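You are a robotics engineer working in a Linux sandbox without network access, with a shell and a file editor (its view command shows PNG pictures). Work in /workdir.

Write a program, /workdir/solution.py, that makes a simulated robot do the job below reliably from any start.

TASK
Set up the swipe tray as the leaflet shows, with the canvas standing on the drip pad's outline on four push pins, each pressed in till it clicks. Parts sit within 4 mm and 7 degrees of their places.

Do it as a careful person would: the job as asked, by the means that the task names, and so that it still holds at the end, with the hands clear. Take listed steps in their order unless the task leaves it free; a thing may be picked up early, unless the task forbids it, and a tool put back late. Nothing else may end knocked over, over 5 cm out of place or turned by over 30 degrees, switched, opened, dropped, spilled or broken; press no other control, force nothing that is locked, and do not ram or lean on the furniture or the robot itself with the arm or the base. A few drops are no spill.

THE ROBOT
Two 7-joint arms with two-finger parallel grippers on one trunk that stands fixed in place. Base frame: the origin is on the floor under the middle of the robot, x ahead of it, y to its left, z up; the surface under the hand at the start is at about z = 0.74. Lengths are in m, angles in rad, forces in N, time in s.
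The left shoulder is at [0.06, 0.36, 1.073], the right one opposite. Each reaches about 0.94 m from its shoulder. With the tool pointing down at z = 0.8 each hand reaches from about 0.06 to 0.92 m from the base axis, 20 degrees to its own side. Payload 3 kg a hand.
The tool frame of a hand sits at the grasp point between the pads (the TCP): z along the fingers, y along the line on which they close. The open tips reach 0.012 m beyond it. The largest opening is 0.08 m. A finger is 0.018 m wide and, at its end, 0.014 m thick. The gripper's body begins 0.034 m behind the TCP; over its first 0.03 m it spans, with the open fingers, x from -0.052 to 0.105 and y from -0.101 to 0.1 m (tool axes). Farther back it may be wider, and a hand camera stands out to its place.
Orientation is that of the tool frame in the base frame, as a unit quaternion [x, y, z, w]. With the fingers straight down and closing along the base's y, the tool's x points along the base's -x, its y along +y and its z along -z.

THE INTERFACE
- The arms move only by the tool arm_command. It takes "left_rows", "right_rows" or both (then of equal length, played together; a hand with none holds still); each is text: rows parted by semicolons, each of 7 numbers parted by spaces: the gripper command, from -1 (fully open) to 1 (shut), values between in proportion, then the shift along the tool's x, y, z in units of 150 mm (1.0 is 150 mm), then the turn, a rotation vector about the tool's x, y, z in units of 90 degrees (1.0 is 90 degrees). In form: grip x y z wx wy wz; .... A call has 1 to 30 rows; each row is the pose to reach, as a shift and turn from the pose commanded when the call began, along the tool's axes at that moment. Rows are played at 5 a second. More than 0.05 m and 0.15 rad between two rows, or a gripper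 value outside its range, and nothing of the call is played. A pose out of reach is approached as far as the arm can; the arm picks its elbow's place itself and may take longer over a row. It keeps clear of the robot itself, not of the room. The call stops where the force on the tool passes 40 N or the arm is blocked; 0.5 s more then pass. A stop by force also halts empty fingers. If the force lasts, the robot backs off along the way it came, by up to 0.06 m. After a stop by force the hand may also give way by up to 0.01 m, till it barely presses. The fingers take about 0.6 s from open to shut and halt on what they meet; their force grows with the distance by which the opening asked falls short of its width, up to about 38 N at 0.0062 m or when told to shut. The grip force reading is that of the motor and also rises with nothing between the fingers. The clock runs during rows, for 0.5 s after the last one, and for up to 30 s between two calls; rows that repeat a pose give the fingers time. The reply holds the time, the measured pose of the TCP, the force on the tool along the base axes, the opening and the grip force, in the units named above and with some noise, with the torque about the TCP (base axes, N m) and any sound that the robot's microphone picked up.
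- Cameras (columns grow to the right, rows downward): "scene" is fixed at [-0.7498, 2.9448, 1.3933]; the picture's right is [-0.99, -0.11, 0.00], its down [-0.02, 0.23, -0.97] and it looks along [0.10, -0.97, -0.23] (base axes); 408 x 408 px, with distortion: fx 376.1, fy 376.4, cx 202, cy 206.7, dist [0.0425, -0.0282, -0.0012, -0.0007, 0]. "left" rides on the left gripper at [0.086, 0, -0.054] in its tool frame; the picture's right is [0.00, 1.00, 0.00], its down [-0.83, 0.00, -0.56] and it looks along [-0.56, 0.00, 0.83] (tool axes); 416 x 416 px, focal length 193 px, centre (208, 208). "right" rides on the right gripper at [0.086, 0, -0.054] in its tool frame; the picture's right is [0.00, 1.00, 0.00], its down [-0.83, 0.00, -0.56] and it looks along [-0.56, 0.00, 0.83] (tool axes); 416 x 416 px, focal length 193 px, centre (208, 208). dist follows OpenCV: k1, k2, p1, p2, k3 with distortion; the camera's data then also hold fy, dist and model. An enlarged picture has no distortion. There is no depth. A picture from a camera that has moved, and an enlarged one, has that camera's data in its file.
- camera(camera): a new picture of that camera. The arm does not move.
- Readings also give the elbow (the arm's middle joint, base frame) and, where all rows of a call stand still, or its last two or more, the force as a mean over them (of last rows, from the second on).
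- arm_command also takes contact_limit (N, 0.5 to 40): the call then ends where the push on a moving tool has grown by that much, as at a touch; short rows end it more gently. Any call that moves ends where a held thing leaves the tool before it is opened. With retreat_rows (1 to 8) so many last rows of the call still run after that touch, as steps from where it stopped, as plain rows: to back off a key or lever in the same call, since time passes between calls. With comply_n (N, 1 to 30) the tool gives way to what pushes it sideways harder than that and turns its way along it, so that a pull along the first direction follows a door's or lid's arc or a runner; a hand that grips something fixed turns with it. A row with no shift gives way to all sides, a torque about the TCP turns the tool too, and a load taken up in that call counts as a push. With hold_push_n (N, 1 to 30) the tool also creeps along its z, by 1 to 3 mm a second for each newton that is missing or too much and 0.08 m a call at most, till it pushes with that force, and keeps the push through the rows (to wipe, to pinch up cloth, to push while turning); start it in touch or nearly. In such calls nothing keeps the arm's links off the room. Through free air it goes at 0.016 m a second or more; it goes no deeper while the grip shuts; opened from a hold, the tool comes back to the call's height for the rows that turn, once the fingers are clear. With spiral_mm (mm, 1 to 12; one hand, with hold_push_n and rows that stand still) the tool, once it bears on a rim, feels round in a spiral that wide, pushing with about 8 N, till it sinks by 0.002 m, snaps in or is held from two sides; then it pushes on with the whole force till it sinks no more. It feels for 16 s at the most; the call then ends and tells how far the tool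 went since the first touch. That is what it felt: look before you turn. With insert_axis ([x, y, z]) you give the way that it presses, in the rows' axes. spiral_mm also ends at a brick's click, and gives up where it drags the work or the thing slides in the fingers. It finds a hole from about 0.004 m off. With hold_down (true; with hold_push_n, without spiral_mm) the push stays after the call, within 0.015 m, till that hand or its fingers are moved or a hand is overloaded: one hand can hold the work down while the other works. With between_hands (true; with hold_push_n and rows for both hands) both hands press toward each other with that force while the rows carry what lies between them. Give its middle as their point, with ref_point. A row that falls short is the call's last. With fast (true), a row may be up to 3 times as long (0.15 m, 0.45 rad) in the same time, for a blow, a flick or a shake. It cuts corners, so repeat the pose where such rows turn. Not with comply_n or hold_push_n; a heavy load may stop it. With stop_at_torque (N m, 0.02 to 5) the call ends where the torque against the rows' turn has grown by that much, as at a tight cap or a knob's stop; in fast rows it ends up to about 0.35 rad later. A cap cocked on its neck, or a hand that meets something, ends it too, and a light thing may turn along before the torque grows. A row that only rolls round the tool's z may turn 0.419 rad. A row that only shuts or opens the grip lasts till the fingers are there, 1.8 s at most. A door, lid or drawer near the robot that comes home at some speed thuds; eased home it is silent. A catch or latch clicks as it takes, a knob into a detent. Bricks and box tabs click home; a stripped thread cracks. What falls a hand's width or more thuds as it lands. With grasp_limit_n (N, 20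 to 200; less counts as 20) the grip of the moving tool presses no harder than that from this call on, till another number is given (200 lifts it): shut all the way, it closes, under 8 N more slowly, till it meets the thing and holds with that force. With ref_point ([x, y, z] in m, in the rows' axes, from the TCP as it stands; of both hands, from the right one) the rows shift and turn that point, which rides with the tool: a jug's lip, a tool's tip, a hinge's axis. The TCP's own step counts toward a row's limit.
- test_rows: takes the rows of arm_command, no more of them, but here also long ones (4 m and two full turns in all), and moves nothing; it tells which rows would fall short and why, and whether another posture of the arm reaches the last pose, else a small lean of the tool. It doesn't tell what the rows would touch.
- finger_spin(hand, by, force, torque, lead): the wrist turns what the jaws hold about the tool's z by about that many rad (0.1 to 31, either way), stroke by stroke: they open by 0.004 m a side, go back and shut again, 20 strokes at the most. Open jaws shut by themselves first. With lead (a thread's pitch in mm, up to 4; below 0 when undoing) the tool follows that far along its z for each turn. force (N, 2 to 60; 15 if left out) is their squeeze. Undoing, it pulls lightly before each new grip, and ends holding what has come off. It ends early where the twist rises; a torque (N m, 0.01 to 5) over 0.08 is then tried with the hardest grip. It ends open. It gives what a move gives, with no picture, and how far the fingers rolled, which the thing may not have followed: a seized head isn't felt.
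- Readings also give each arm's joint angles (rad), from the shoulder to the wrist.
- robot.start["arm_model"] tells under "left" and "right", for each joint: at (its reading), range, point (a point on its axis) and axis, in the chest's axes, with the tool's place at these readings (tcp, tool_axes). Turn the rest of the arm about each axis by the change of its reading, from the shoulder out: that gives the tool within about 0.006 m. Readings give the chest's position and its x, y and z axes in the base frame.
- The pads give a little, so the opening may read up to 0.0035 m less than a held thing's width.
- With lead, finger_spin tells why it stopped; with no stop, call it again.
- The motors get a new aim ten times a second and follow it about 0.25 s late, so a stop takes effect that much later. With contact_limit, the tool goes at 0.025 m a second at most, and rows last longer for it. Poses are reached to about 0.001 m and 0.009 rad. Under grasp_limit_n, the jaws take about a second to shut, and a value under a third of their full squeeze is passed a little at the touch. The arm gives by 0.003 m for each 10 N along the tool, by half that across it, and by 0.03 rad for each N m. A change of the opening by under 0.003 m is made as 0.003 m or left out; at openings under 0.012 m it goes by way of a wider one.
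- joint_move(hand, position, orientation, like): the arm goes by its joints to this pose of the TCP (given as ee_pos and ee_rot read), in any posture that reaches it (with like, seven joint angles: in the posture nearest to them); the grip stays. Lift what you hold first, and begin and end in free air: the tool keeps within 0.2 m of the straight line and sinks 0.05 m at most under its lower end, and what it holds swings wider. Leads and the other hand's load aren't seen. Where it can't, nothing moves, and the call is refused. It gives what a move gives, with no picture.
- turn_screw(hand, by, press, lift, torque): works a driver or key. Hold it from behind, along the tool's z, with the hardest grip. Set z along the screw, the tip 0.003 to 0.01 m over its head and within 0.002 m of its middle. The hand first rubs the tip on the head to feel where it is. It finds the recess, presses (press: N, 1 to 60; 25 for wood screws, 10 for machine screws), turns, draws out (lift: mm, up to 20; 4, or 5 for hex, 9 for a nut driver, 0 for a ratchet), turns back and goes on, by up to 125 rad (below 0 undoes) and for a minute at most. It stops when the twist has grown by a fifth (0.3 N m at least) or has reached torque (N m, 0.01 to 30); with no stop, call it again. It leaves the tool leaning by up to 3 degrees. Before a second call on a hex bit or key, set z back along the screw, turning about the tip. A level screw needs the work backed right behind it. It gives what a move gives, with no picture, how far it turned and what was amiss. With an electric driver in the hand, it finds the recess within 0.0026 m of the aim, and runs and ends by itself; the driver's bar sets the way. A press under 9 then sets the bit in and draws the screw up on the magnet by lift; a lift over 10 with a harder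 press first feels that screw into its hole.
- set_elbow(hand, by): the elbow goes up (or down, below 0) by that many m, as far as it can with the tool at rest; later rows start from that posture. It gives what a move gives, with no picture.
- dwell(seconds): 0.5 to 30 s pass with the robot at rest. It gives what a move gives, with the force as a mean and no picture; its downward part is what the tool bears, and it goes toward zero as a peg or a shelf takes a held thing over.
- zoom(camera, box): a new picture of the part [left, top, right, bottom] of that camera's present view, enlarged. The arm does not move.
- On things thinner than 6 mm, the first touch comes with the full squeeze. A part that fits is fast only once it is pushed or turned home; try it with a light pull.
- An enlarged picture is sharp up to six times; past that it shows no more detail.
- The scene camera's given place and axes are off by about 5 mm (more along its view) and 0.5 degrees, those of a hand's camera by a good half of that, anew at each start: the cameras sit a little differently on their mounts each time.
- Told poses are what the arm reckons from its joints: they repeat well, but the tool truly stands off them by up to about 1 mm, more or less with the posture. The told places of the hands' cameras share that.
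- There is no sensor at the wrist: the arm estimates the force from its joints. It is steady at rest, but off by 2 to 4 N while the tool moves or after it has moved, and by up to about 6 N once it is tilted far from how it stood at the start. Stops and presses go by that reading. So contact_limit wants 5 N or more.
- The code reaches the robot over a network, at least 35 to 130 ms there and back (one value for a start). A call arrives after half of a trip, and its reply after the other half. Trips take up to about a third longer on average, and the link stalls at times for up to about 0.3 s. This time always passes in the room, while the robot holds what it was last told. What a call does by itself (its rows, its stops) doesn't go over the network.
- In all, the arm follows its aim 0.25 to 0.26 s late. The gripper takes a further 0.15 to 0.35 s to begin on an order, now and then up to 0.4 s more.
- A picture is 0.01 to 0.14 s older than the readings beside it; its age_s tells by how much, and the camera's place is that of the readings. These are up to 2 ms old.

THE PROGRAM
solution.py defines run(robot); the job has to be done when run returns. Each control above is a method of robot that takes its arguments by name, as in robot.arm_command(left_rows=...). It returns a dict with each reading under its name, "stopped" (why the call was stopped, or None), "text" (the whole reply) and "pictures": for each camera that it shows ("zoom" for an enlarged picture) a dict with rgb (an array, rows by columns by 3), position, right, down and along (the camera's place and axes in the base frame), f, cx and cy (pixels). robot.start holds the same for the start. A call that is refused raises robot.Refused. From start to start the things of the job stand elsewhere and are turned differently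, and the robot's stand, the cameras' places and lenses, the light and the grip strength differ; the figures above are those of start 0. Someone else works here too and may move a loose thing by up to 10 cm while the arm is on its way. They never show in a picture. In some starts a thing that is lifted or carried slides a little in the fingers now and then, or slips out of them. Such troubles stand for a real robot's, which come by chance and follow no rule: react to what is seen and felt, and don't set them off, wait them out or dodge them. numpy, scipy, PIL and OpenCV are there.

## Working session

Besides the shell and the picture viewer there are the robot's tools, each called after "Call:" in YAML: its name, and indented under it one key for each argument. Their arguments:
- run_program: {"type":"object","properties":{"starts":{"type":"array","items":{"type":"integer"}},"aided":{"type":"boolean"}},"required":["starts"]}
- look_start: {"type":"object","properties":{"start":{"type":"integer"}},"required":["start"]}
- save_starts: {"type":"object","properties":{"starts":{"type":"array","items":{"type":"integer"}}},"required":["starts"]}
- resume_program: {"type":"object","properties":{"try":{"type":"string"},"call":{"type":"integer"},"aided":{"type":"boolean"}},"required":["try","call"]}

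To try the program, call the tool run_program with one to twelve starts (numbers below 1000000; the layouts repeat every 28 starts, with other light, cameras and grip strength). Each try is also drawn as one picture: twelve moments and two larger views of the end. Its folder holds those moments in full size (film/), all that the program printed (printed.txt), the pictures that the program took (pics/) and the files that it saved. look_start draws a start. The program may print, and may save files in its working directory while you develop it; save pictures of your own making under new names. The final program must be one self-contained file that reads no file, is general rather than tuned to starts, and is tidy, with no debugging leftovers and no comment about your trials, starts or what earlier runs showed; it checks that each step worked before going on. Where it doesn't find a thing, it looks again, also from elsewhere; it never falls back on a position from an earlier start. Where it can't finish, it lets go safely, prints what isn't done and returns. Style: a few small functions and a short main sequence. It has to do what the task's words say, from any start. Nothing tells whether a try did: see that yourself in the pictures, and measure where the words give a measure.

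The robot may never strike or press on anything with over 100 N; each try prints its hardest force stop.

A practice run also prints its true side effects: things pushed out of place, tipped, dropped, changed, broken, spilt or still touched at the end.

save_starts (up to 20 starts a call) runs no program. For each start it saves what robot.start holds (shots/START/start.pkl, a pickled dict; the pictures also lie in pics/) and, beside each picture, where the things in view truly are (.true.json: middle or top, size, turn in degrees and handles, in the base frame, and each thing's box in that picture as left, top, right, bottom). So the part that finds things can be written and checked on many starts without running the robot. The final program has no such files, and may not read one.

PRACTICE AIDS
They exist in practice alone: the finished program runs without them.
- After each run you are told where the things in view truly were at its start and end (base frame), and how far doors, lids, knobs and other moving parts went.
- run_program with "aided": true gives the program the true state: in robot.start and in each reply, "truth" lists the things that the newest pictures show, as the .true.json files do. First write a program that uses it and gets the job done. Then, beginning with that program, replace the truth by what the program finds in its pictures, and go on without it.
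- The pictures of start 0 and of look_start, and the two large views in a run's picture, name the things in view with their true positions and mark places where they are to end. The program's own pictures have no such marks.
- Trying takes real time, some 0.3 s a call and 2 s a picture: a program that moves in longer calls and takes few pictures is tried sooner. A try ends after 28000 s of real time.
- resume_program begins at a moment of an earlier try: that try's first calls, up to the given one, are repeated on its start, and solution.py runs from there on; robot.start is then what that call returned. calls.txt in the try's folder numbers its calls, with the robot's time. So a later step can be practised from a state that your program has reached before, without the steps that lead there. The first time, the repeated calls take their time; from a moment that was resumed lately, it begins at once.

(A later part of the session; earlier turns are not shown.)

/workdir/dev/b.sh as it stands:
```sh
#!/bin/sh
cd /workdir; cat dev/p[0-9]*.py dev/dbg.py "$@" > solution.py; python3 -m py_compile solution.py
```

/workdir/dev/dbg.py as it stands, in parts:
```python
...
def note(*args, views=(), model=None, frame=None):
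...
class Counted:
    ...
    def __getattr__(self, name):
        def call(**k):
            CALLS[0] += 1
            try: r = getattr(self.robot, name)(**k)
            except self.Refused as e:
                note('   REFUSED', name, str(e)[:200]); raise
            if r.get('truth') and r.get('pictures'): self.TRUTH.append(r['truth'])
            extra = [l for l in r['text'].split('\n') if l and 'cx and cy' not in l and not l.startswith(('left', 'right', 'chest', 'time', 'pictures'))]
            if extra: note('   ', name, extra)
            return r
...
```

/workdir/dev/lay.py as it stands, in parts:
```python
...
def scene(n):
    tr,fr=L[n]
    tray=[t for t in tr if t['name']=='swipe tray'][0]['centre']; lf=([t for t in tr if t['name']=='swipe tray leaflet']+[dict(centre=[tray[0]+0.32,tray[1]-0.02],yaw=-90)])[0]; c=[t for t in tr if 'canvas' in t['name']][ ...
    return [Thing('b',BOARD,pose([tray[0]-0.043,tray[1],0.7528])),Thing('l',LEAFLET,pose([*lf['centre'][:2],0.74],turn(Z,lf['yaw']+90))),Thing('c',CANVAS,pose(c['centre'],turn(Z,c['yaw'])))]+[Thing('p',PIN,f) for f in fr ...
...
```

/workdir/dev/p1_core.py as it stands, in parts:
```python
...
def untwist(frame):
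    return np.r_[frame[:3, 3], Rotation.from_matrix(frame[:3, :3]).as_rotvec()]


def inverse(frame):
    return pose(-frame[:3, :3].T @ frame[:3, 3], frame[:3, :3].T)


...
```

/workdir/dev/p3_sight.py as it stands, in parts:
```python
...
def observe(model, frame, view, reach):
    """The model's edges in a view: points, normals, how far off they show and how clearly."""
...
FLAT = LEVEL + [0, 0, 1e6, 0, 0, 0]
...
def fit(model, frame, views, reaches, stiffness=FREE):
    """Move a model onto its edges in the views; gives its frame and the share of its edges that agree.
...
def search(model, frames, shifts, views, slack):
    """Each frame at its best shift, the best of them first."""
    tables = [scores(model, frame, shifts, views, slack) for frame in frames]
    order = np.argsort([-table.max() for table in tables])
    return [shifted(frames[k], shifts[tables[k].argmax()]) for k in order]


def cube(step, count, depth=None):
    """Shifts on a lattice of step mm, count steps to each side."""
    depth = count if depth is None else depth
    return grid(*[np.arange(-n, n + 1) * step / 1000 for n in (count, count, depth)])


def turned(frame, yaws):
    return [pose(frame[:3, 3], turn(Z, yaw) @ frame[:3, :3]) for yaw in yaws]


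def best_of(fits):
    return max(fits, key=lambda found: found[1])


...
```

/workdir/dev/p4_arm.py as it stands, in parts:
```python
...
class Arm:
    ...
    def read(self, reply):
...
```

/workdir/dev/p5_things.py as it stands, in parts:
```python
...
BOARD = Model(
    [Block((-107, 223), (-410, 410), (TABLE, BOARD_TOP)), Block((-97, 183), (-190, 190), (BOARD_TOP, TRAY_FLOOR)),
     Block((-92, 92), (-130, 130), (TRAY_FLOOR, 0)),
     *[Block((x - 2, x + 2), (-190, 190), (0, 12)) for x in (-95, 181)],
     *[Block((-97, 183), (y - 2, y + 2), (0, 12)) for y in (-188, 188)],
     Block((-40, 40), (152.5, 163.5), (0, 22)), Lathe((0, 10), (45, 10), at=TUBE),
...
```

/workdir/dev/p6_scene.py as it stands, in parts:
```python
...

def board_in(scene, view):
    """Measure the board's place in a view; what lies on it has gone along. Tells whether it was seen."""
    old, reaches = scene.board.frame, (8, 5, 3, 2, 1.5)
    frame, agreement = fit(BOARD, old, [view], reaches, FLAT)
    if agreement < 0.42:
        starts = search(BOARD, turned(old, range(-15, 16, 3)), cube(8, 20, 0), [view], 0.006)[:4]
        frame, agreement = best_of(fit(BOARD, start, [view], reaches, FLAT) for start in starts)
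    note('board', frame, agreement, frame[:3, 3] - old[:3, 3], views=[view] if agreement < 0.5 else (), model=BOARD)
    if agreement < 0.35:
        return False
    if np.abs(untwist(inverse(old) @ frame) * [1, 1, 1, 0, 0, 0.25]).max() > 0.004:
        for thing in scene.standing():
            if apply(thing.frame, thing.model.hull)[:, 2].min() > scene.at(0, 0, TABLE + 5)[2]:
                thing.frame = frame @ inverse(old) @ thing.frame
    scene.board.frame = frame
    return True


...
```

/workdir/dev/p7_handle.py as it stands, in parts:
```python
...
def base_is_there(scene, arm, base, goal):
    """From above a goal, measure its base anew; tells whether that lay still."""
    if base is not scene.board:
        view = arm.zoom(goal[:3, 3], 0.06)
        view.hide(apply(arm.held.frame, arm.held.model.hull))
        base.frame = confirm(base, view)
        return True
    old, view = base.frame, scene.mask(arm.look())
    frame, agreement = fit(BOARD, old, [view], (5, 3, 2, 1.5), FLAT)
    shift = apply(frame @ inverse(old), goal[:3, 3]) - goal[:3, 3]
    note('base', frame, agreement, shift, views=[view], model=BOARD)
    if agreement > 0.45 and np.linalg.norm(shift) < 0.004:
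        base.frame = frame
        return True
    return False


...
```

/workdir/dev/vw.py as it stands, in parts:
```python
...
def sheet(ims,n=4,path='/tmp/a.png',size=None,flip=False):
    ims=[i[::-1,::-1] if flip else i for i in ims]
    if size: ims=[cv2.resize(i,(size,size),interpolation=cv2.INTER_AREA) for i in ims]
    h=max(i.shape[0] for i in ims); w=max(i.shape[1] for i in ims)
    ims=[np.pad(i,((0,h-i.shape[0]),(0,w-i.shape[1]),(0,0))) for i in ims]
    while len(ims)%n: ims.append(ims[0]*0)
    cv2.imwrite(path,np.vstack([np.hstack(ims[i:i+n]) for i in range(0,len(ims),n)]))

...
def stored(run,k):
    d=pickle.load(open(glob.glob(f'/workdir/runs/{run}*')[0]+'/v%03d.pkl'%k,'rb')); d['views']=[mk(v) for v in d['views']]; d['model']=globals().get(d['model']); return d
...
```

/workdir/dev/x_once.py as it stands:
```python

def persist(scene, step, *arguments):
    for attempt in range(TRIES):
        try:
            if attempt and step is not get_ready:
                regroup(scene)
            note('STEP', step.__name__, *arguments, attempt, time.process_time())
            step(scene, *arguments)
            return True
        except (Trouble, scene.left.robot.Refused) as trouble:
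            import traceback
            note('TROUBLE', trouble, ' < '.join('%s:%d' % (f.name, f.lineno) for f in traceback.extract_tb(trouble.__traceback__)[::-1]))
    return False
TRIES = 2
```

```bash
cd /workdir; cut -c1-330 runs/016_start0/log.txt
```

```text
c0 STEP get_ready 0 0.9228 
c5 board [475.3 9.0 753.0 | tilt 0.0 dir -89.5 yaw -0.1] 0.4303 [-4.7, 9.0, -0.0] #0
c7 leaflet [920.1 -52.3 740.2 | tilt 0.0 dir 42.2 yaw -1.1] 0.8679 #1
c7 leaflet [1075.0 481.0 740.2 | tilt 0.0 dir -80.3 yaw -0.0] 0.6737 #2
c15 cal [4.8, 2.2, 0.6, 0.7, -3.5, -2.0] [476.8 10.0 753.5 | tilt 0.0 dir -88.7 yaw -0.1] 0.08324 #3
c24 cal [-1.6, -1.8, 3.3, 8.1, 19.8, -4.3] [475.7 18.8 753.1 | tilt 0.0 dir -69.3 yaw 0.7] 0.09961 #4
c27 board [477.4 26.5 753.1 | tilt 0.0 dir -75.5 yaw -0.1] 0.4733 [1.7, 7.7, -0.0] #5
c29 leaflet [920.9 -49.8 740.3 | tilt 0.0 dir 39.7 yaw -1.1] 0.8669 #6
c29 leaflet [1075.9 483.7 740.3 | tilt 0.0 dir -55.8 yaw 0.3] 0.7116 #7
c35 survey 300 [477.4 26.5 753.1 | tilt 0.0 dir -75.5 yaw -0.1] #8
c42 survey -300 [477.4 26.5 753.1 | tilt 0.0 dir -75.5 yaw -0.1] #9
c49 survey 0 [477.4 26.5 753.1 | tilt 0.0 dir -75.5 yaw -0.1] #10
c49 found pin [718.3 330.0 751.8 | tilt 180.0 dir 0.0 yaw 180.0] 0.9245 [675.1 247.2 761.0 | tilt 94.0 dir -40.0 yaw 140.0] 0.7855 [646.3 423.6 761.0 | tilt 94.0 dir -20.0 yaw 160.0] 0.7008 [513.1 394.8 761.0 | tilt 94.0 dir 120.0 yaw -60.0] 0.6609 [660.7 258.0 778.9 | tilt 41.0 dir 140.0 yaw 140.0] 0.3481 
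c49 found canvas [487.4 272.0 757.8 | tilt 0.0 dir 0.0 yaw 0.0] 0.4366 [432.9 119.5 761.6 | tilt 0.0 dir 0.0 yaw -120.0] 0.2275 
c49 found white pot [516.0 -277.2 771.8 | tilt 0.0 dir 0.0 yaw 0.0] 0.7955 [415.2 -133.2 773.8 | tilt 80.0 dir 180.0 yaw 180.0] 0.4799 
c49 found copper pot [750.0 -363.6 761.8 | tilt 80.0 dir 100.0 yaw 100.0] 0.5847 [660.0 -284.4 771.8 | tilt 0.0 dir 0.0 yaw 0.0] 0.3466 
c49 found teal pot [613.2 -356.4 771.8 | tilt 180.0 dir 0.0 yaw 180.0] 0.6572 
c49 found navy pot [390.0 -288.0 770.8 | tilt 80.0 dir -60.0 yaw -60.0] 0.5094 
c49 found umber pot [523.2 -417.6 762.8 | tilt 0.0 dir 0.0 yaw 0.0] 0.6478 [652.8 -388.8 761.8 | tilt 80.0 dir 160.0 yaw 160.0] 0.3602 
c49 found yellow pot [408.0 -482.4 761.8 | tilt 80.0 dir 180.0 yaw 180.0] 0.5807 [750.0 -363.6 761.8 | tilt 80.0 dir 100.0 yaw 100.0] 0.2306 
c49 found card [701.1 -295.5 752.0 | tilt 88.0 dir -90.0 yaw -90.0] 0.3004 
c49 found stylus [708.0 -429.6 744.6 | tilt 90.0 dir -50.0 yaw -50.0] 0.2657 
c49 STEP pin_canvas 0 34.97 
c53 inspect canvas [489.8 269.2 757.3 | tilt 0.1 dir 73.0 yaw -0.1] 0.7585 [2.4, -2.8, -0.5] #11
c53 inspect pin [514.1 394.1 752.0 | tilt 96.8 dir -61.9 yaw 67.7] 0.6481 [1.0, -0.8, -9.0] #12
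c53 plan canvas 0 left 2.151 
c56 confirm canvas [490.1 269.6 757.3 | tilt 0.1 dir 73.0 yaw -0.1] 0.7273 [0.3, 0.4, -0.0] #13
c58 gripped left canvas [529.2 332.2 765.8 | tilt 179.8 dir -44.8 yaw -179.7] [39.8 -62.7 8.6 | tilt 179.9 dir -165.3 yaw -179.6] 0.026 0.0247 4 
c60 in hand canvas [39.6 -62.0 8.2 | tilt 179.9 dir -30.6 yaw -179.8] 0.6299 [0.2, 0.7, 0.3, 0.6, -4.5, 3.6] 0.0247 #14
c62 in hand canvas [40.1 -62.3 9.0 | tilt 179.5 dir -1.9 yaw -179.7] 0.6958 [-0.5, -0.3, -0.8, -0.9, -6.0, -1.9] 0.0247 #15
c63     camera ['taken'] 
c63 base [476.0 24.5 753.1 | tilt 0.0 dir -75.2 yaw -0.0] 0.7534 [-1.4, -2.0, -0.0] #16
c63 over [476.0 24.5 761.6 | tilt 0.0 dir -75.2 yaw -90.0] [539.2 -13.9 897.1 | tilt 179.7 dir -108.3 yaw 90.3] 8 
c64     arm_command ["stopped in row 4 (left hand): the force on the tool changed by as much as was asked; the commanded pose now lies on the row's line, as far along as the tool got"] 
c64 down [0.4, 1.7, 7.1] [-0.4, 0.3, -0.4] 
c64 TROUBLE the canvas has met something on its way down set_down:1160 < deliver:1285 < advance:1342 < install:1353 < lay_canvas:1365 < pin_canvas:1422 < persist:1673 
c69 board [475.7 -27.1 753.1 | tilt 0.0 dir -73.5 yaw 0.8] 0.6342 [-0.3, -51.6, -0.0] 
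c71 leaflet [922.2 -39.2 740.3 | tilt 0.0 dir -121.0 yaw 0.1] 0.7813 #17
c71 leaflet [1065.0 495.0 740.3 | tilt 0.0 dir -81.4 yaw 0.7] 0.6386 #18
c71 TROUBLE the right arm does not reach that far go:605 < glance:940 < survey:1054 < regroup:1594 < persist:1671 
```

```bash
cd /workdir; cat > /tmp/t.py <<'E'
from dev.vw import *
def support(model, frame, view):
    _, normals, offsets, weights = observe(model, frame, view, 0.002)
    across = (normals @ frame[:3, :2]) ** 2
    return (weights * (np.abs(offsets) < 0.001)) @ across / np.maximum(across.sum(0), 10), across.sum(0)
ims=[]
for k in (0,5,16):
    d=stored('016',k); v=d['views'][0]; old=d['frame']
    t=time.time()
    starts = search(BOARD, turned(old, range(-15, 16, 3)), cube(8, 20, 0), [v], 0.006)[:4]
    f,a = best_of(fit(BOARD, s, [v], (8,5,3,2,1.5), FLAT) for s in starts)
    print(k, d['args'][2], support(BOARD,old,v), f[:3,3], a, support(BOARD,f,v), time.time()-t)
    ims+= [big(v,BOARD,old,2), big(v,BOARD,f,2)]
sheet(ims,3,size=500,flip=True)
E
python3 /tmp/t.py 2>&1 || PYTHONPATH=. python3 /tmp/t.py
```

```text
0 0.4303 (array([0.7036, 0.084 ]), array([238.6359, 128.1304])) [ 0.4752 -0.0383  0.753 ] 0.7239858751773608 (array([0.8348, 0.8438]), array([237.7427, 130.9423])) 0.3737483024597168
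5 0.4733 (array([0.731 , 0.2199]), array([238.4087, 128.0958])) [ 0.4773 -0.0354  0.7531] 0.7359467565001215 (array([0.875, 0.845]), array([237.5457, 133.7005])) 0.34871959686279297
16 0.7534 (array([0.8615, 0.9253]), array([42.3983, 27.6557])) [0.4761 0.1445 0.7531] 0.9146045010074673 (array([0.985 , 0.9935]), array([30.9525, 18.1966])) 0.3582494258880615
```

View /tmp/a.png

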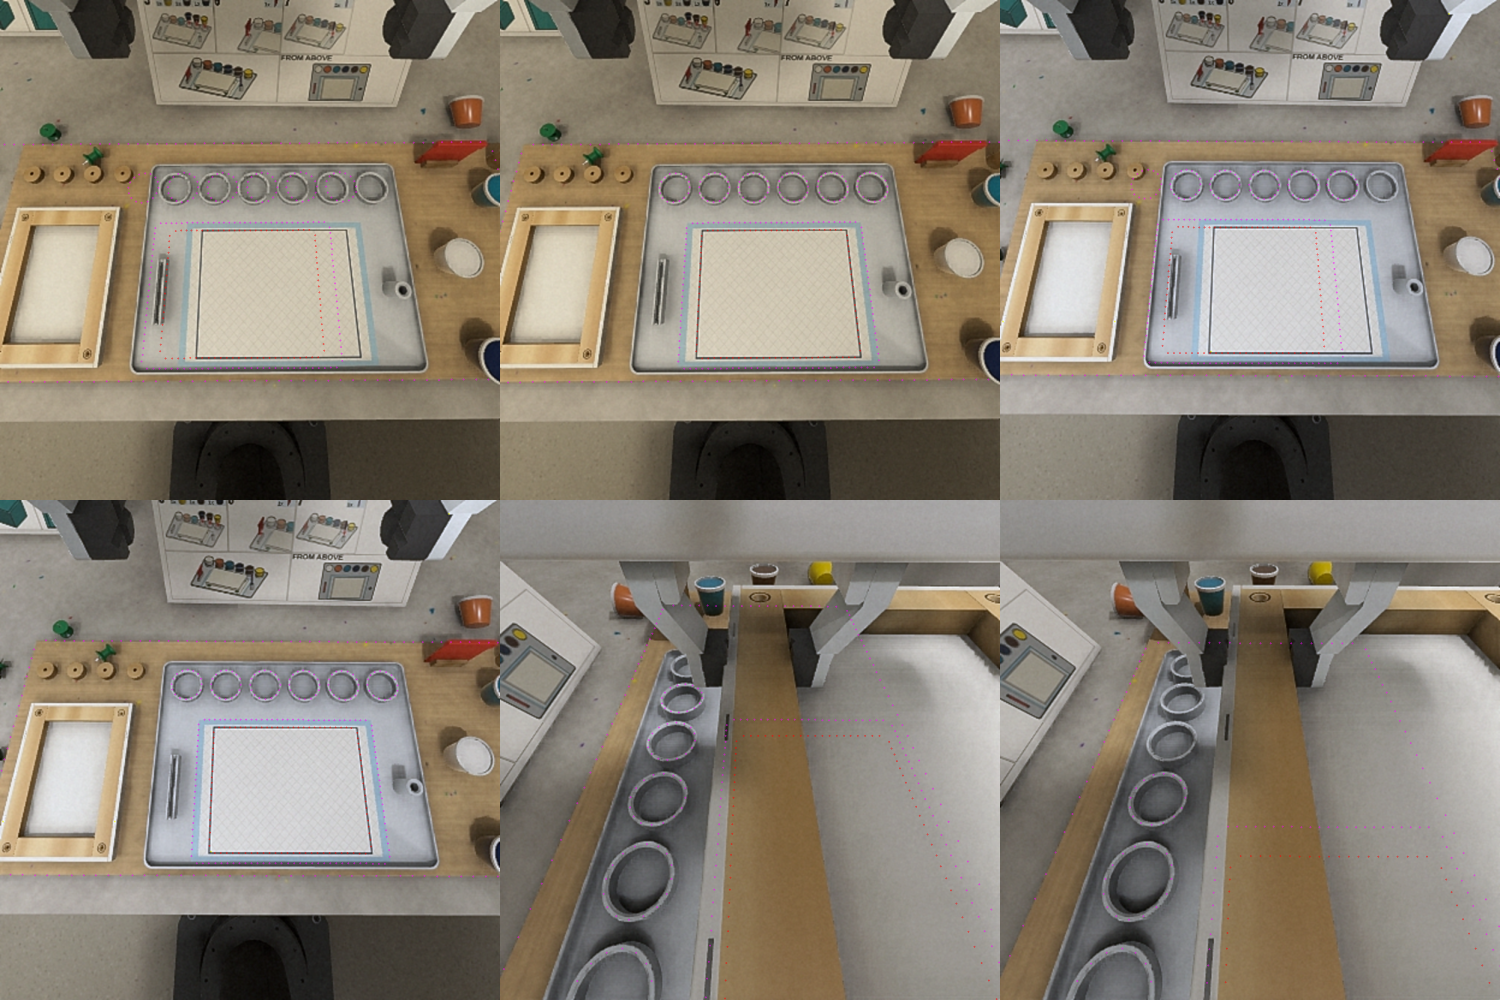

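```bash
cd /workdir; python3 - <<'E'
import re
s=open('dev/p6_scene.py').read()
old=s[s.index('def board_in('):s.index('    if np.abs(untwist(inverse(old) @ frame) * [1, 1, 1, 0, 0, 0.25])')]
new='''def fit_board(frame, view):
    """The board's frame near a given one, and the share of its edges that agree, lengthwise or crosswise."""
    frame, _ = fit(BOARD, frame, [view], (8, 5, 3, 2, 1.5), FLAT)
    _, normals, offsets, weights = observe(BOARD, frame, view, 0.002)
    facing = (normals @ frame[:3, :2]) ** 2
    return frame, np.min((weights * (np.abs(offsets) < 0.001)) @ facing / np.maximum(facing.sum(0), 10))


def board_in(scene, view):
    """Measure the board's place in a view; what lies on it has gone along. Tells whether it was seen."""
    old = scene.board.frame
    starts = search(BOARD, turned(old, range(-15, 16, 3)), cube(8, 20, 0), [view], 0.006)[:4]
    frame, agreement = best_of(fit_board(start, view) for start in [old] + starts)
    note('board', frame, agreement, frame[:3, 3] - old[:3, 3], views=[view] if agreement < 0.6 else (), model=BOARD)
    if agreement < 0.45:
        return False
'''
s=s.replace(old,new)
open('dev/p6_scene.py','w').write(s)
s=open('dev/p7_handle.py').read()
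s=s.replace("    frame, agreement = fit(BOARD, old, [view], (5, 3, 2, 1.5), FLAT)\n","    frame, agreement = fit_board(old, view)\n")
open('dev/p7_handle.py','w').write(s)
s=open('dev/dbg.py').read()
s=s.replace("if l and 'cx and cy' not in l","if l and l != 'taken' and 'cx and cy' not in l").replace("if extra: note('   ', name, extra)","if extra: note('   ', name, [e[:70] for e in extra])")
open('dev/dbg.py','w').write(s)
E
dev/b.sh dev/x_once.py; echo ok
```

```text
ok
```

Call:
run_program:
  starts: [0]

```text
start 0: the program ran to its end; ended at 515 s after 273 calls; force stops 0; side effects: sw pin3 is still touched; picture: runs/017_start0/film.png
truly, at the start (base frame, m): small blank canvas middle [0.49, 0.27, 0.757], turned 0.0 degrees; white paint pot middle [0.516, -0.283, 0.771], turned 25.0 degrees; copper paint pot middle [0.749, -0.365, 0.761], turned 46.0 degrees; teal paint pot middle [0.608, -0.362, 0.771], turned -77.0 degrees; navy paint pot middle [0.398, -0.299, 0.771], turned -76.0 degrees; umber paint pot middle [0.519, -0.419, 0.771], turned 114.0 degrees; swipe card middle [0.667, -0.3, 0.787], turned 0.0 degrees; dotting stylus middle [0.665, -0.396, 0.814], turned -90.0 degrees; giant push pin middle [0.512, 0.399, 0.752], turned 14.0 degrees; giant push pin middle [0.652, 0.423, 0.752], turned 70.0 degrees; giant push pin middle [0.671, 0.253, 0.761], turned -122.0 degrees; giant push pin middle [0.719, 0.332, 0.756], turned -25.0 degrees; swipe tray middle [0.52, -0.035, 0.773], turned -90.0 degrees; swipe board middle [0.535, -0.035, 0.767], turned -90.0 degrees; swipe tray leaflet middle [0.869, -0.048, 0.873], turned -91.0 degrees
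truly, at the end (base frame, m): small blank canvas middle [0.476, -0.035, 0.761], turned -90.0 degrees; white paint pot middle [0.516, -0.283, 0.771], turned 25.0 degrees; copper paint pot middle [0.749, -0.365, 0.761], turned 46.0 degrees; teal paint pot middle [0.608, -0.362, 0.771], turned -77.0 degrees; navy paint pot middle [0.398, -0.299, 0.771], turned -76.0 degrees; umber paint pot middle [0.519, -0.419, 0.771], turned 114.0 degrees; yellow paint pot middle [0.398, -0.486, 0.761], turned -161.0 degrees; swipe card middle [0.667, -0.3, 0.787], turned 0.0 degrees; dotting stylus middle [0.665, -0.396, 0.814], turned -90.0 degrees; giant push pin middle [0.537, 0.052, 0.777], turned 119.0 degrees; giant push pin middle [0.537, -0.121, 0.777], turned 151.0 degrees; giant push pin middle [0.323, 0.497, 1.108], turned -41.0 degrees
```

```bash
cd /workdir; cut -c1-260 runs/017_start0/log.txt | sed 's/| tilt /t/g; s/ dir / d/g; s/ yaw / y/g'
```

```text
c0 STEP get_ready 0 0.8673 
c5 board [475.1 -38.1 753.0 t0.0 d-99.9 y-0.1] 0.835 [-4.9, -38.1, -0.0] 
c7 leaflet [920.6 -53.0 740.2 t0.0 d64.6 y-1.2] 0.8923 #0
c7 leaflet [1076.4 481.6 740.2 t0.0 d-89.0 y0.3] 0.6402 #1
c15 cal [4.9, 2.1, 0.4, 0.8, -3.8, -2.2] [476.5 -35.9 753.4 t0.0 d144.1 y-0.1] 0.1021 #2
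c24 cal [0.1, -2.3, 3.7, -0.2, 5.8, -2.1] [478.5 -33.9 752.5 t0.0 d-107.4 y0.1] 0.1243 #3
c27 board [477.0 -35.7 752.5 t0.0 d-104.4 y-0.0] 0.8494 [-1.5, -1.8, 0.0] 
c29 leaflet [920.8 -50.0 739.7 t0.0 d39.9 y-1.1] 0.8628 #4
c29 leaflet [1077.2 483.5 739.7 t0.0 d-79.6 y0.1] 0.6791 #5
c35 survey 300 [477.0 -35.7 752.5 t0.0 d-104.4 y-0.0] #6
c42 survey -300 [477.0 -35.7 752.5 t0.0 d-104.4 y-0.0] #7
c42 found pin [721.4 332.7 751.2 t180.0 d0.0 y180.0] 0.9422 [649.4 422.7 751.4 t94.0 d-20.0 y160.0] 0.8057 [516.2 393.9 751.4 t94.0 d-60.0 y120.0] 0.722 [674.6 249.9 760.4 t94.0 d-40.0 y140.0] 0.693 
c42 found canvas [486.8 264.3 757.2 t0.0 d0.0 y180.0] 0.4156 [345.2 242.5 748.2 t0.0 d0.0 y90.0] 0.236 
c42 found white pot [519.4 -281.7 771.2 t0.0 d0.0 y0.0] 0.8468 [422.2 -141.3 774.0 t80.0 d180.0 y180.0] 0.507 
c42 found copper pot [757.0 -371.7 761.2 t80.0 d120.0 y120.0] 0.5887 [656.2 -324.9 786.0 t80.0 d40.0 y40.0] 0.3717 
c42 found teal pot [613.0 -360.9 771.2 t0.0 d0.0 y0.0] 0.6556 
c42 found navy pot [397.0 -285.3 770.2 t80.0 d-80.0 y-80.0] 0.4301 
c42 found umber pot [526.6 -418.5 771.2 t0.0 d0.0 y0.0] 0.6439 [667.0 -339.3 770.2 t80.0 d80.0 y80.0] 0.3509 
c42 found yellow pot [404.2 -483.3 762.2 t180.0 d0.0 y180.0] 0.6734 [753.4 -371.7 761.2 t80.0 d100.0 y100.0] 0.2392 
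c42 found card [666.9 -300.8 786.5 t0.0 d-104.4 y-0.0] 0.8744 [714.1 -291.9 742.4 t88.0 d90.0 y90.0] 0.2819 
c42 found stylus [664.8 -396.8 813.7 t0.0 d-104.4 y-0.0] 0.6082 
c42 STEP pin_canvas 0 35.21 
c47 inspect canvas [489.8 269.4 757.4 t0.1 d85.7 y179.9] 0.744 [3.0, 5.1, 0.3] #8
c47 inspect pin [514.1 394.3 752.3 t97.2 d-61.5 y138.5] 0.6318 [-2.1, 0.4, 0.8] #9
c47 plan canvas 0 left 2.163 
c50 confirm canvas [490.1 269.7 757.4 t0.1 d85.7 y179.9] 0.7811 [0.3, 0.3, -0.0] #10
c52 gripped left canvas [490.3 332.9 765.5 t179.8 d134.9 y179.9] [0.4 -63.5 7.9 t179.7 d65.8 y-0.0] 0.026 0.0248 4 
c54 in hand canvas [0.6 -62.4 8.4 t179.8 d7.4 y0.0] 0.6211 [0.2, -1.1, -0.5, -3.6, 2.2, -1.3] 0.0248 #11
c56 in hand canvas [0.7 -62.4 8.5 t179.5 d55.6 y0.0] 0.6129 [0.1, 0.1, -0.0, 6.1, 0.5, 0.6] 0.0248 #12
c57 base [476.1 -35.2 752.5 t0.0 d-122.7 y-0.1] 0.9063 [-0.9, 0.5, 0.0] #13
c58 over [476.1 -35.2 761.0 t0.0 d-122.7 y89.9] [538.5 -34.7 897.1 t179.5 d30.8 y89.6] 8 
c59 down [-0.6, 0.7, 0.1] [0.1, 0.6, 0.8] 
c65 inspect canvas [474.9 -35.0 761.6 t0.4 d-34.4 y90.0] 0.7029 [-0.5, -0.2, 0.4] #14
c69 inspect pin [648.0 424.3 751.8 t93.9 d162.9 y-0.9] 0.614 [-1.4, 1.6, 0.4] #15
c69 plan pin 0 left inf 
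c69 plan pin 0 right inf 
c69 plan pin 1 left 3.591 
c72 confirm pin [648.1 423.9 751.8 t93.9 d163.1 y-16.9] 0.7441 [0.2, -0.4, -0.0] #16
c74 gripped left pin [637.1 427.9 757.2 t156.3 d-16.1 y162.7] [-8.3 -0.3 9.5 t109.8 d0.0 y-1.2] 0.02208 0.0207 2 
c76 in hand pin [-8.4 -0.1 10.3 t110.3 d1.7 y-1.2] 0.8206 [0.6, -0.2, -0.4, 27.9, -9.3, -0.1] 0.0207 #17
c78 in hand pin [-8.1 0.2 9.9 t110.7 d1.8 y-179.8] 0.8533 [0.2, 0.4, 0.4, -1.6, 6.1, -0.8] 0.0207 #18
c79 base [476.2 -35.6 752.5 t0.0 d-119.8 y-0.1] 0.9518 [0.4, -0.5, 0.0] #19
c79 over [531.8 264.3 765.5 t41.0 d-150.1 y30.1] [530.0 263.1 828.2 t151.4 d-151.2 y-148.1] 8 
c80 down [-0.7, 0.8, 0.5] [-1.3, 1.1, 1.2] 
c86 inspect pin [532.0 264.8 765.8 t40.5 d-150.2 y-165.7] 0.7446 [0.9, -0.2, -0.1] #20
c86 plan pin 0 left 3.343 
c90 confirm pin [531.3 264.4 765.8 t40.5 d-150.4 y-150.4] 0.8169 [-0.7, -0.4, -0.0] #21
c92 gripped left pin [527.1 262.4 772.4 t149.3 d29.8 y-150.1] [-1.3 -0.3 8.4 t170.2 d0.3 y0.1] 0.02208 0.0207 2 
c94 in hand pin [-0.9 0.1 8.4 t170.3 d11.7 y4.2] 0.7723 [0.4, -0.4, 0.1, 33.5, -4.0, -70.3] 0.0207 #22
c98 in hand pin [-0.8 -0.0 8.4 t170.3 d10.7 y180.0] 0.6823 [-0.1, -0.1, -0.0, 2.9, 0.3, 0.2] 0.0207 #23
c99 confirm canvas [475.1 -34.5 761.6 t0.4 d-34.3 y90.1] 0.6113 [0.2, 0.5, -0.0] #24
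c99 over [414.0 51.8 782.2 t0.4 d-34.3 y-45.0] [413.6 50.8 840.3 t170.0 d124.8 y135.3] 8 
c102     arm_command ['stopped in row 6 (left hand): the force on the tool changed by as much'] 
c102 feel [0.0, 0.0, 0.0] [-0.0, -0.1, 5.3] [0.2, -0.6, 1.1] 
c103    push 0.7959 [-1.4, 1.0, 6.9] 
c104    push 0.7959 [-2.1, 1.6, 9.7] 
c105    push 0.7954 [-3.0, 3.0, 13.3] 
c106    push 0.7946 [-3.7, 3.2, 16.0] 
c107    push 0.7942 [-3.8, 1.7, 17.8] 
c108    push 0.794 [-2.9, 2.3, 20.5] 
c109     arm_command ['heard: snap'] 
c109    push 0.7912 [-2.1, 2.8, 15.1] 
c110    eased 0.791 [1.1, -0.3, 4.1] True 
c117 inspect canvas [475.3 -35.3 761.6 t0.4 d-74.2 y90.0] 0.6928 [0.2, -0.8, -0.0] #25
c121 inspect pin [674.4 248.4 761.0 t94.1 d-45.2 y118.5] 0.6346 [-0.2, -1.5, 0.6] #26
c121 plan pin 0 left inf 
c121 plan pin 0 right inf 
c121 plan pin 1 left 3.119 
c124 confirm pin [674.5 248.8 761.0 t94.1 d-45.2 y134.8] 0.6082 [0.1, 0.5, -0.0] #27
c126 gripped left pin [683.8 239.3 764.9 t135.6 d134.5 y134.9] [6.6 -0.3 11.9 t130.3 d179.9 y-179.7] 0.02208 0.0207 4 
c128 in hand pin [5.8 0.1 12.5 t132.7 d179.6 y-174.1] 0.6776 [0.9, 0.5, 0.2, -2.3, -43.6, -66.1] 0.0207 #28
c132 in hand pin [7.1 0.3 12.1 t130.3 d179.9 y-180.0] 0.7036 [-1.2, 0.2, -0.7, 4.2, 43.3, -0.4] 0.0207 #29
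c133 base [477.0 -36.1 752.5 t0.0 d-122.7 y0.1] 0.8578 [-0.1, -0.2, 0.0] #30
c134 over [586.7 264.0 765.5 t41.0 d-29.9 y-30.1] [591.2 261.3 828.3 t171.2 d-30.9 y149.9] 8 
c135 down [-0.4, 0.3, 0.5] [0.3, 0.6, 0.8] 
c141 inspect pin [586.1 263.8 765.9 t40.4 d-29.6 y-4.2] 0.6829 [-0.2, -0.5, -0.1] #31
c141 plan pin 0 left 2.768 
c144 confirm pin [585.9 264.2 765.9 t40.4 d-29.5 y-29.5] 0.7902 [-0.1, 0.4, 0.0] #32
c146 gripped left pin [590.9 260.3 772.9 t149.9 d150.5 y150.4] [1.6 0.7 9.0 t169.7 d180.0 y179.9] 0.02208 0.0207 2 
c148 in hand pin [1.6 0.4 9.4 t169.4 d-172.4 y-178.1] 0.7338 [0.1, -0.3, -0.4, 24.4, 4.2, -33.1] 0.0207 #33
c150 in hand pin [1.8 0.6 9.9 t168.7 d-173.6 y-169.2] 0.7268 [-0.1, 0.2, -0.5, -3.6, 12.5, -185.5] 0.0207 #34
c151 confirm canvas [475.3 -35.7 761.6 t0.4 d-73.8 y90.4] 0.5505 [0.0, -0.4, -0.0] #35
c152 over [536.9 -122.0 780.8 t0.4 d-73.8 y-45.1] [536.7 -122.1 841.5 t169.0 d-49.8 y135.2] 8 
c155 feel [0.0, 0.0, 0.0] [0.2, 0.1, 5.7] [-2.9, 2.6, 8.6] 
c156    push 0.7963 [-0.5, 1.6, 10.2] 
c157    push 0.7957 [-2.1, 2.5, 12.9] 
c158    push 0.7952 [-3.0, 3.2, 14.9] 
c159    push 0.7928 [-1.8, 3.2, 13.7] 
c160     arm_command ['heard: snap'] 
c160    push 0.7915 [-2.2, 3.5, 14.8] 
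c162    eased 0.7915 [2.3, 0.0, 4.5] True 
c168 inspect canvas [475.2 -35.7 761.7 t0.3 d-29.4 y90.0] 0.6985 [-0.1, 0.1, 0.2] #36
c172 inspect pin [514.3 394.0 752.6 t94.0 d-62.7 y83.5] 0.586 [0.3, -0.3, 0.4] #37
c172 plan pin 0 left inf 
c172 plan pin 0 right inf 
c172 plan pin 1 left inf 
c172 plan pin 1 right inf 
c172 plan pin 2 left 1.89 
c175 confirm pin [514.7 394.7 752.6 t94.0 d-62.7 y117.3] 0.8357 [0.3, 0.6, -0.0] #38
c177 gripped left pin [513.2 393.7 760.3 t176.2 d114.7 y102.6] [-0.4 1.3 7.6 t89.8 d165.3 y-57.7] 0.02824 0.0231 4 
c179 in hand pin [-2.6 1.3 8.1 t90.0 d175.3 y85.8] 0.8547 [0.4, -0.6, 2.1, 173.7, -10.9, 85.7] 0.0231 #39
c181 in hand pin [-2.5 1.1 8.1 t90.1 d175.3 y-177.4] 0.8075 [-0.0, -0.1, -0.1, -0.1, -1.3, -0.2] 0.0231 #40
c182 base [476.2 -34.2 752.5 t0.0 d-125.4 y-0.2] 0.8464 [0.8, 1.7, -0.0] #41
c183 over [532.4 320.6 760.4 t94.0 d-60.2 y121.1] [530.4 322.2 818.4 t175.8 d123.3 y115.5] 8 
c184 down [0.6, 0.4, 0.7] [0.0, -0.5, 1.5] 
c190 inspect pin [532.9 320.3 760.9 t94.0 d-60.2 y64.7] 0.6429 [-0.1, -0.7, -0.3] #42
c190 plan pin 0 left inf 
c190 plan pin 0 right inf 
c190 plan pin 1 left 3.603 
c193 confirm pin [533.2 320.8 760.9 t94.0 d-60.2 y119.8] 0.6933 [0.3, 0.5, -0.0] #43
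c195 gripped left pin [538.9 309.5 765.4 t146.0 d119.9 y119.7] [7.8 0.1 10.6 t119.9 d179.9 y179.9] 0.02208 0.0207 2 
c197 in hand pin [8.4 0.5 10.5 t120.2 d-178.5 y179.8] 0.7254 [-0.4, 0.4, -0.5, 24.0, -4.8, 0.6] 0.0207 #44
c199 in hand pin [8.4 0.8 10.6 t120.3 d-178.7 y-171.6] 0.7693 [0.1, 0.3, -0.0, -2.6, -0.9, -73.9] 0.0207 #45
c200 base [476.9 -36.0 752.5 t0.0 d-127.9 y-0.0] 0.2884 [-0.3, -1.4, -0.0] #46
c202 board [477.0 -35.9 752.5 t0.0 d-131.9 y-0.0] 0.8057 [0.8, -1.7, 0.0] 
c204 in hand pin [8.5 0.8 11.0 t120.2 d-178.6 y-179.7] 0.7582 [0.3, 0.0, -0.3, 1.7, 1.4, -2.8] 0.0207 #47
c205 base [476.7 -36.0 752.5 t0.0 d-134.6 y0.0] 0.2871 [-0.5, -0.1, -0.0] #48
c205 over [587.1 319.1 765.5 t41.0 d-0.0 y0.2] [591.8 318.5 828.2 t161.2 d-1.3 y-178.9] 8 
c206 down [0.1, 0.0, 0.6] [-0.7, 0.7, 0.7] 
c212 inspect pin [587.2 318.4 765.7 t40.7 d-0.7 y-7.7] 0.6902 [0.0, -0.8, -0.4] #49
c212 plan pin 0 left 1.972 
c215 confirm pin [586.7 318.7 765.7 t40.7 d-1.1 y-1.1] 0.7619 [-0.4, 0.3, 0.0] #50
c217 gripped left pin [592.7 318.9 772.3 t149.7 d179.3 y179.6] [1.5 -0.5 8.5 t169.6 d-179.8 y-179.8] 0.02208 0.0207 4 
c219 in hand pin [3.1 -0.1 7.5 t170.9 d173.9 y-179.8] 0.7046 [-1.8, 0.5, 0.7, -17.5, -23.3, 0.7] 0.0207 #51
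c221 in hand pin [1.0 0.4 10.1 t168.0 d176.7 y-179.9] 0.709 [2.6, 0.6, -2.2, 4.8, 50.2, -0.4] 0.0207 #52
c222 confirm canvas [475.4 -35.1 761.7 t0.3 d-29.3 y90.1] 0.6273 [0.2, 0.5, -0.0] #53
c223 over [536.4 51.4 781.7 t0.3 d-29.3 y-45.2] [536.2 52.0 841.8 t168.5 d-43.0 y134.8] 8 
c226 feel [0.0, 0.0, 0.0] [1.0, -0.4, 5.0] [0.5, -0.4, 9.0] 
c227    push 0.7963 [-1.5, 1.9, 11.5] 
c228    push 0.7956 [-1.6, 2.9, 13.5] 
c229    push 0.7953 [-2.2, 1.6, 15.6] 
c230    push 0.7952 [-2.5, 2.2, 16.9] 
c231    push 0.7948 [-3.5, 2.3, 18.9] 
c232    push 0.7941 [-4.8, 2.7, 21.3] 
c233    push 0.7919 [-2.4, 2.1, 18.6] 
c234     arm_command ['heard: snap'] 
c234    push 0.7901 [-1.2, 2.4, 20.1] 
c236    eased 0.7903 [1.2, -0.3, 4.4] True 
c242 inspect canvas [475.5 -35.7 761.7 t0.3 d-36.8 y89.8] 0.7047 [0.1, -0.6, -0.0] #54
c246 inspect pin [719.3 331.2 751.9 t179.9 d-146.0 y-168.5] 0.6946 [-2.1, -1.5, 0.7] #55
c246 plan pin 0 left inf 
c246 plan pin 0 right inf 
c246 plan pin 1 left inf 
c246 plan pin 1 right inf 
c246 plan pin 2 left 5.692 
c246 plan pin 2 right inf 
c249 confirm pin [718.8 331.1 751.9 t179.9 d-145.6 y-179.5] 0.6243 [-0.5, -0.0, 0.0] #56
c251 gripped left pin [722.5 336.6 767.3 t129.9 d-120.0 y-119.8] [-7.8 0.0 14.7 t50.0 d-179.9 y69.7] 0.02468 0.0235 4 
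c253 in hand pin [-5.1 0.2 15.3 t42.0 d-176.1 y68.4] 0.7819 [1.2, -1.8, -1.7, 143.6, 31.8, -0.2] 0.0235 #57
c253 TROUBLE the pin cannot be put down as it is held advance:1349 < install:1359 < pin_canvas:1434 < persist:1679 
c257 board [477.1 -36.1 752.5 t0.0 d-137.6 y-0.1] 0.8095 [0.1, -0.2, 0.0] 
c259 leaflet [920.9 -50.1 739.7 t0.0 d50.4 y-1.0] 0.847 #58
c259 leaflet [1076.9 483.2 739.7 t0.0 d-77.8 y0.0] 0.6735 #59
c265 survey 300 [477.1 -36.1 752.5 t0.0 d-137.6 y-0.1] #60
c272 survey -300 [477.1 -36.1 752.5 t0.0 d-137.6 y-0.1] #61
c272 found canvas [454.4 2.4 761.0 t0.0 d0.0 y170.0] 0.4089 [574.3 78.6 760.2 t0.0 d0.0 y150.0] 0.3414 
c272 found white pot [519.3 -282.2 771.2 t0.0 d0.0 y0.0] 0.8518 [530.1 -134.6 774.0 t80.0 d100.0 y100.0] 0.495 
c272 found copper pot [756.9 -372.2 761.2 t80.0 d120.0 y120.0] 0.614 [656.1 -325.4 786.0 t80.0 d40.0 y40.0] 0.3697 
c272 found teal pot [612.9 -361.4 771.2 t0.0 d0.0 y0.0] 0.654 
c272 found navy pot [400.5 -300.2 771.2 t0.0 d0.0 y0.0] 0.4883 
c272 found umber pot [526.5 -419.0 771.2 t0.0 d0.0 y0.0] 0.6545 [666.9 -336.2 770.2 t80.0 d80.0 y80.0] 0.3416 
c272 found yellow pot [404.1 -483.8 762.2 t180.0 d0.0 y180.0] 0.678 [756.9 -372.2 761.2 t80.0 d120.0 y120.0] 0.2401 
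c272 found card [666.7 -301.3 786.5 t0.0 d-137.6 y-0.1] 0.8642 [713.9 -292.3 742.4 t88.0 d90.0 y90.0] 0.293 
c272 found stylus [664.6 -397.3 813.7 t0.0 d-137.6 y-0.1] 0.5925 
c272 STEP pin_canvas 1 154.2 
c272 TROUBLE the pin cannot be put down as it is held advance:1349 < install:1359 < pin_canvas:1434 < persist:1679 
```

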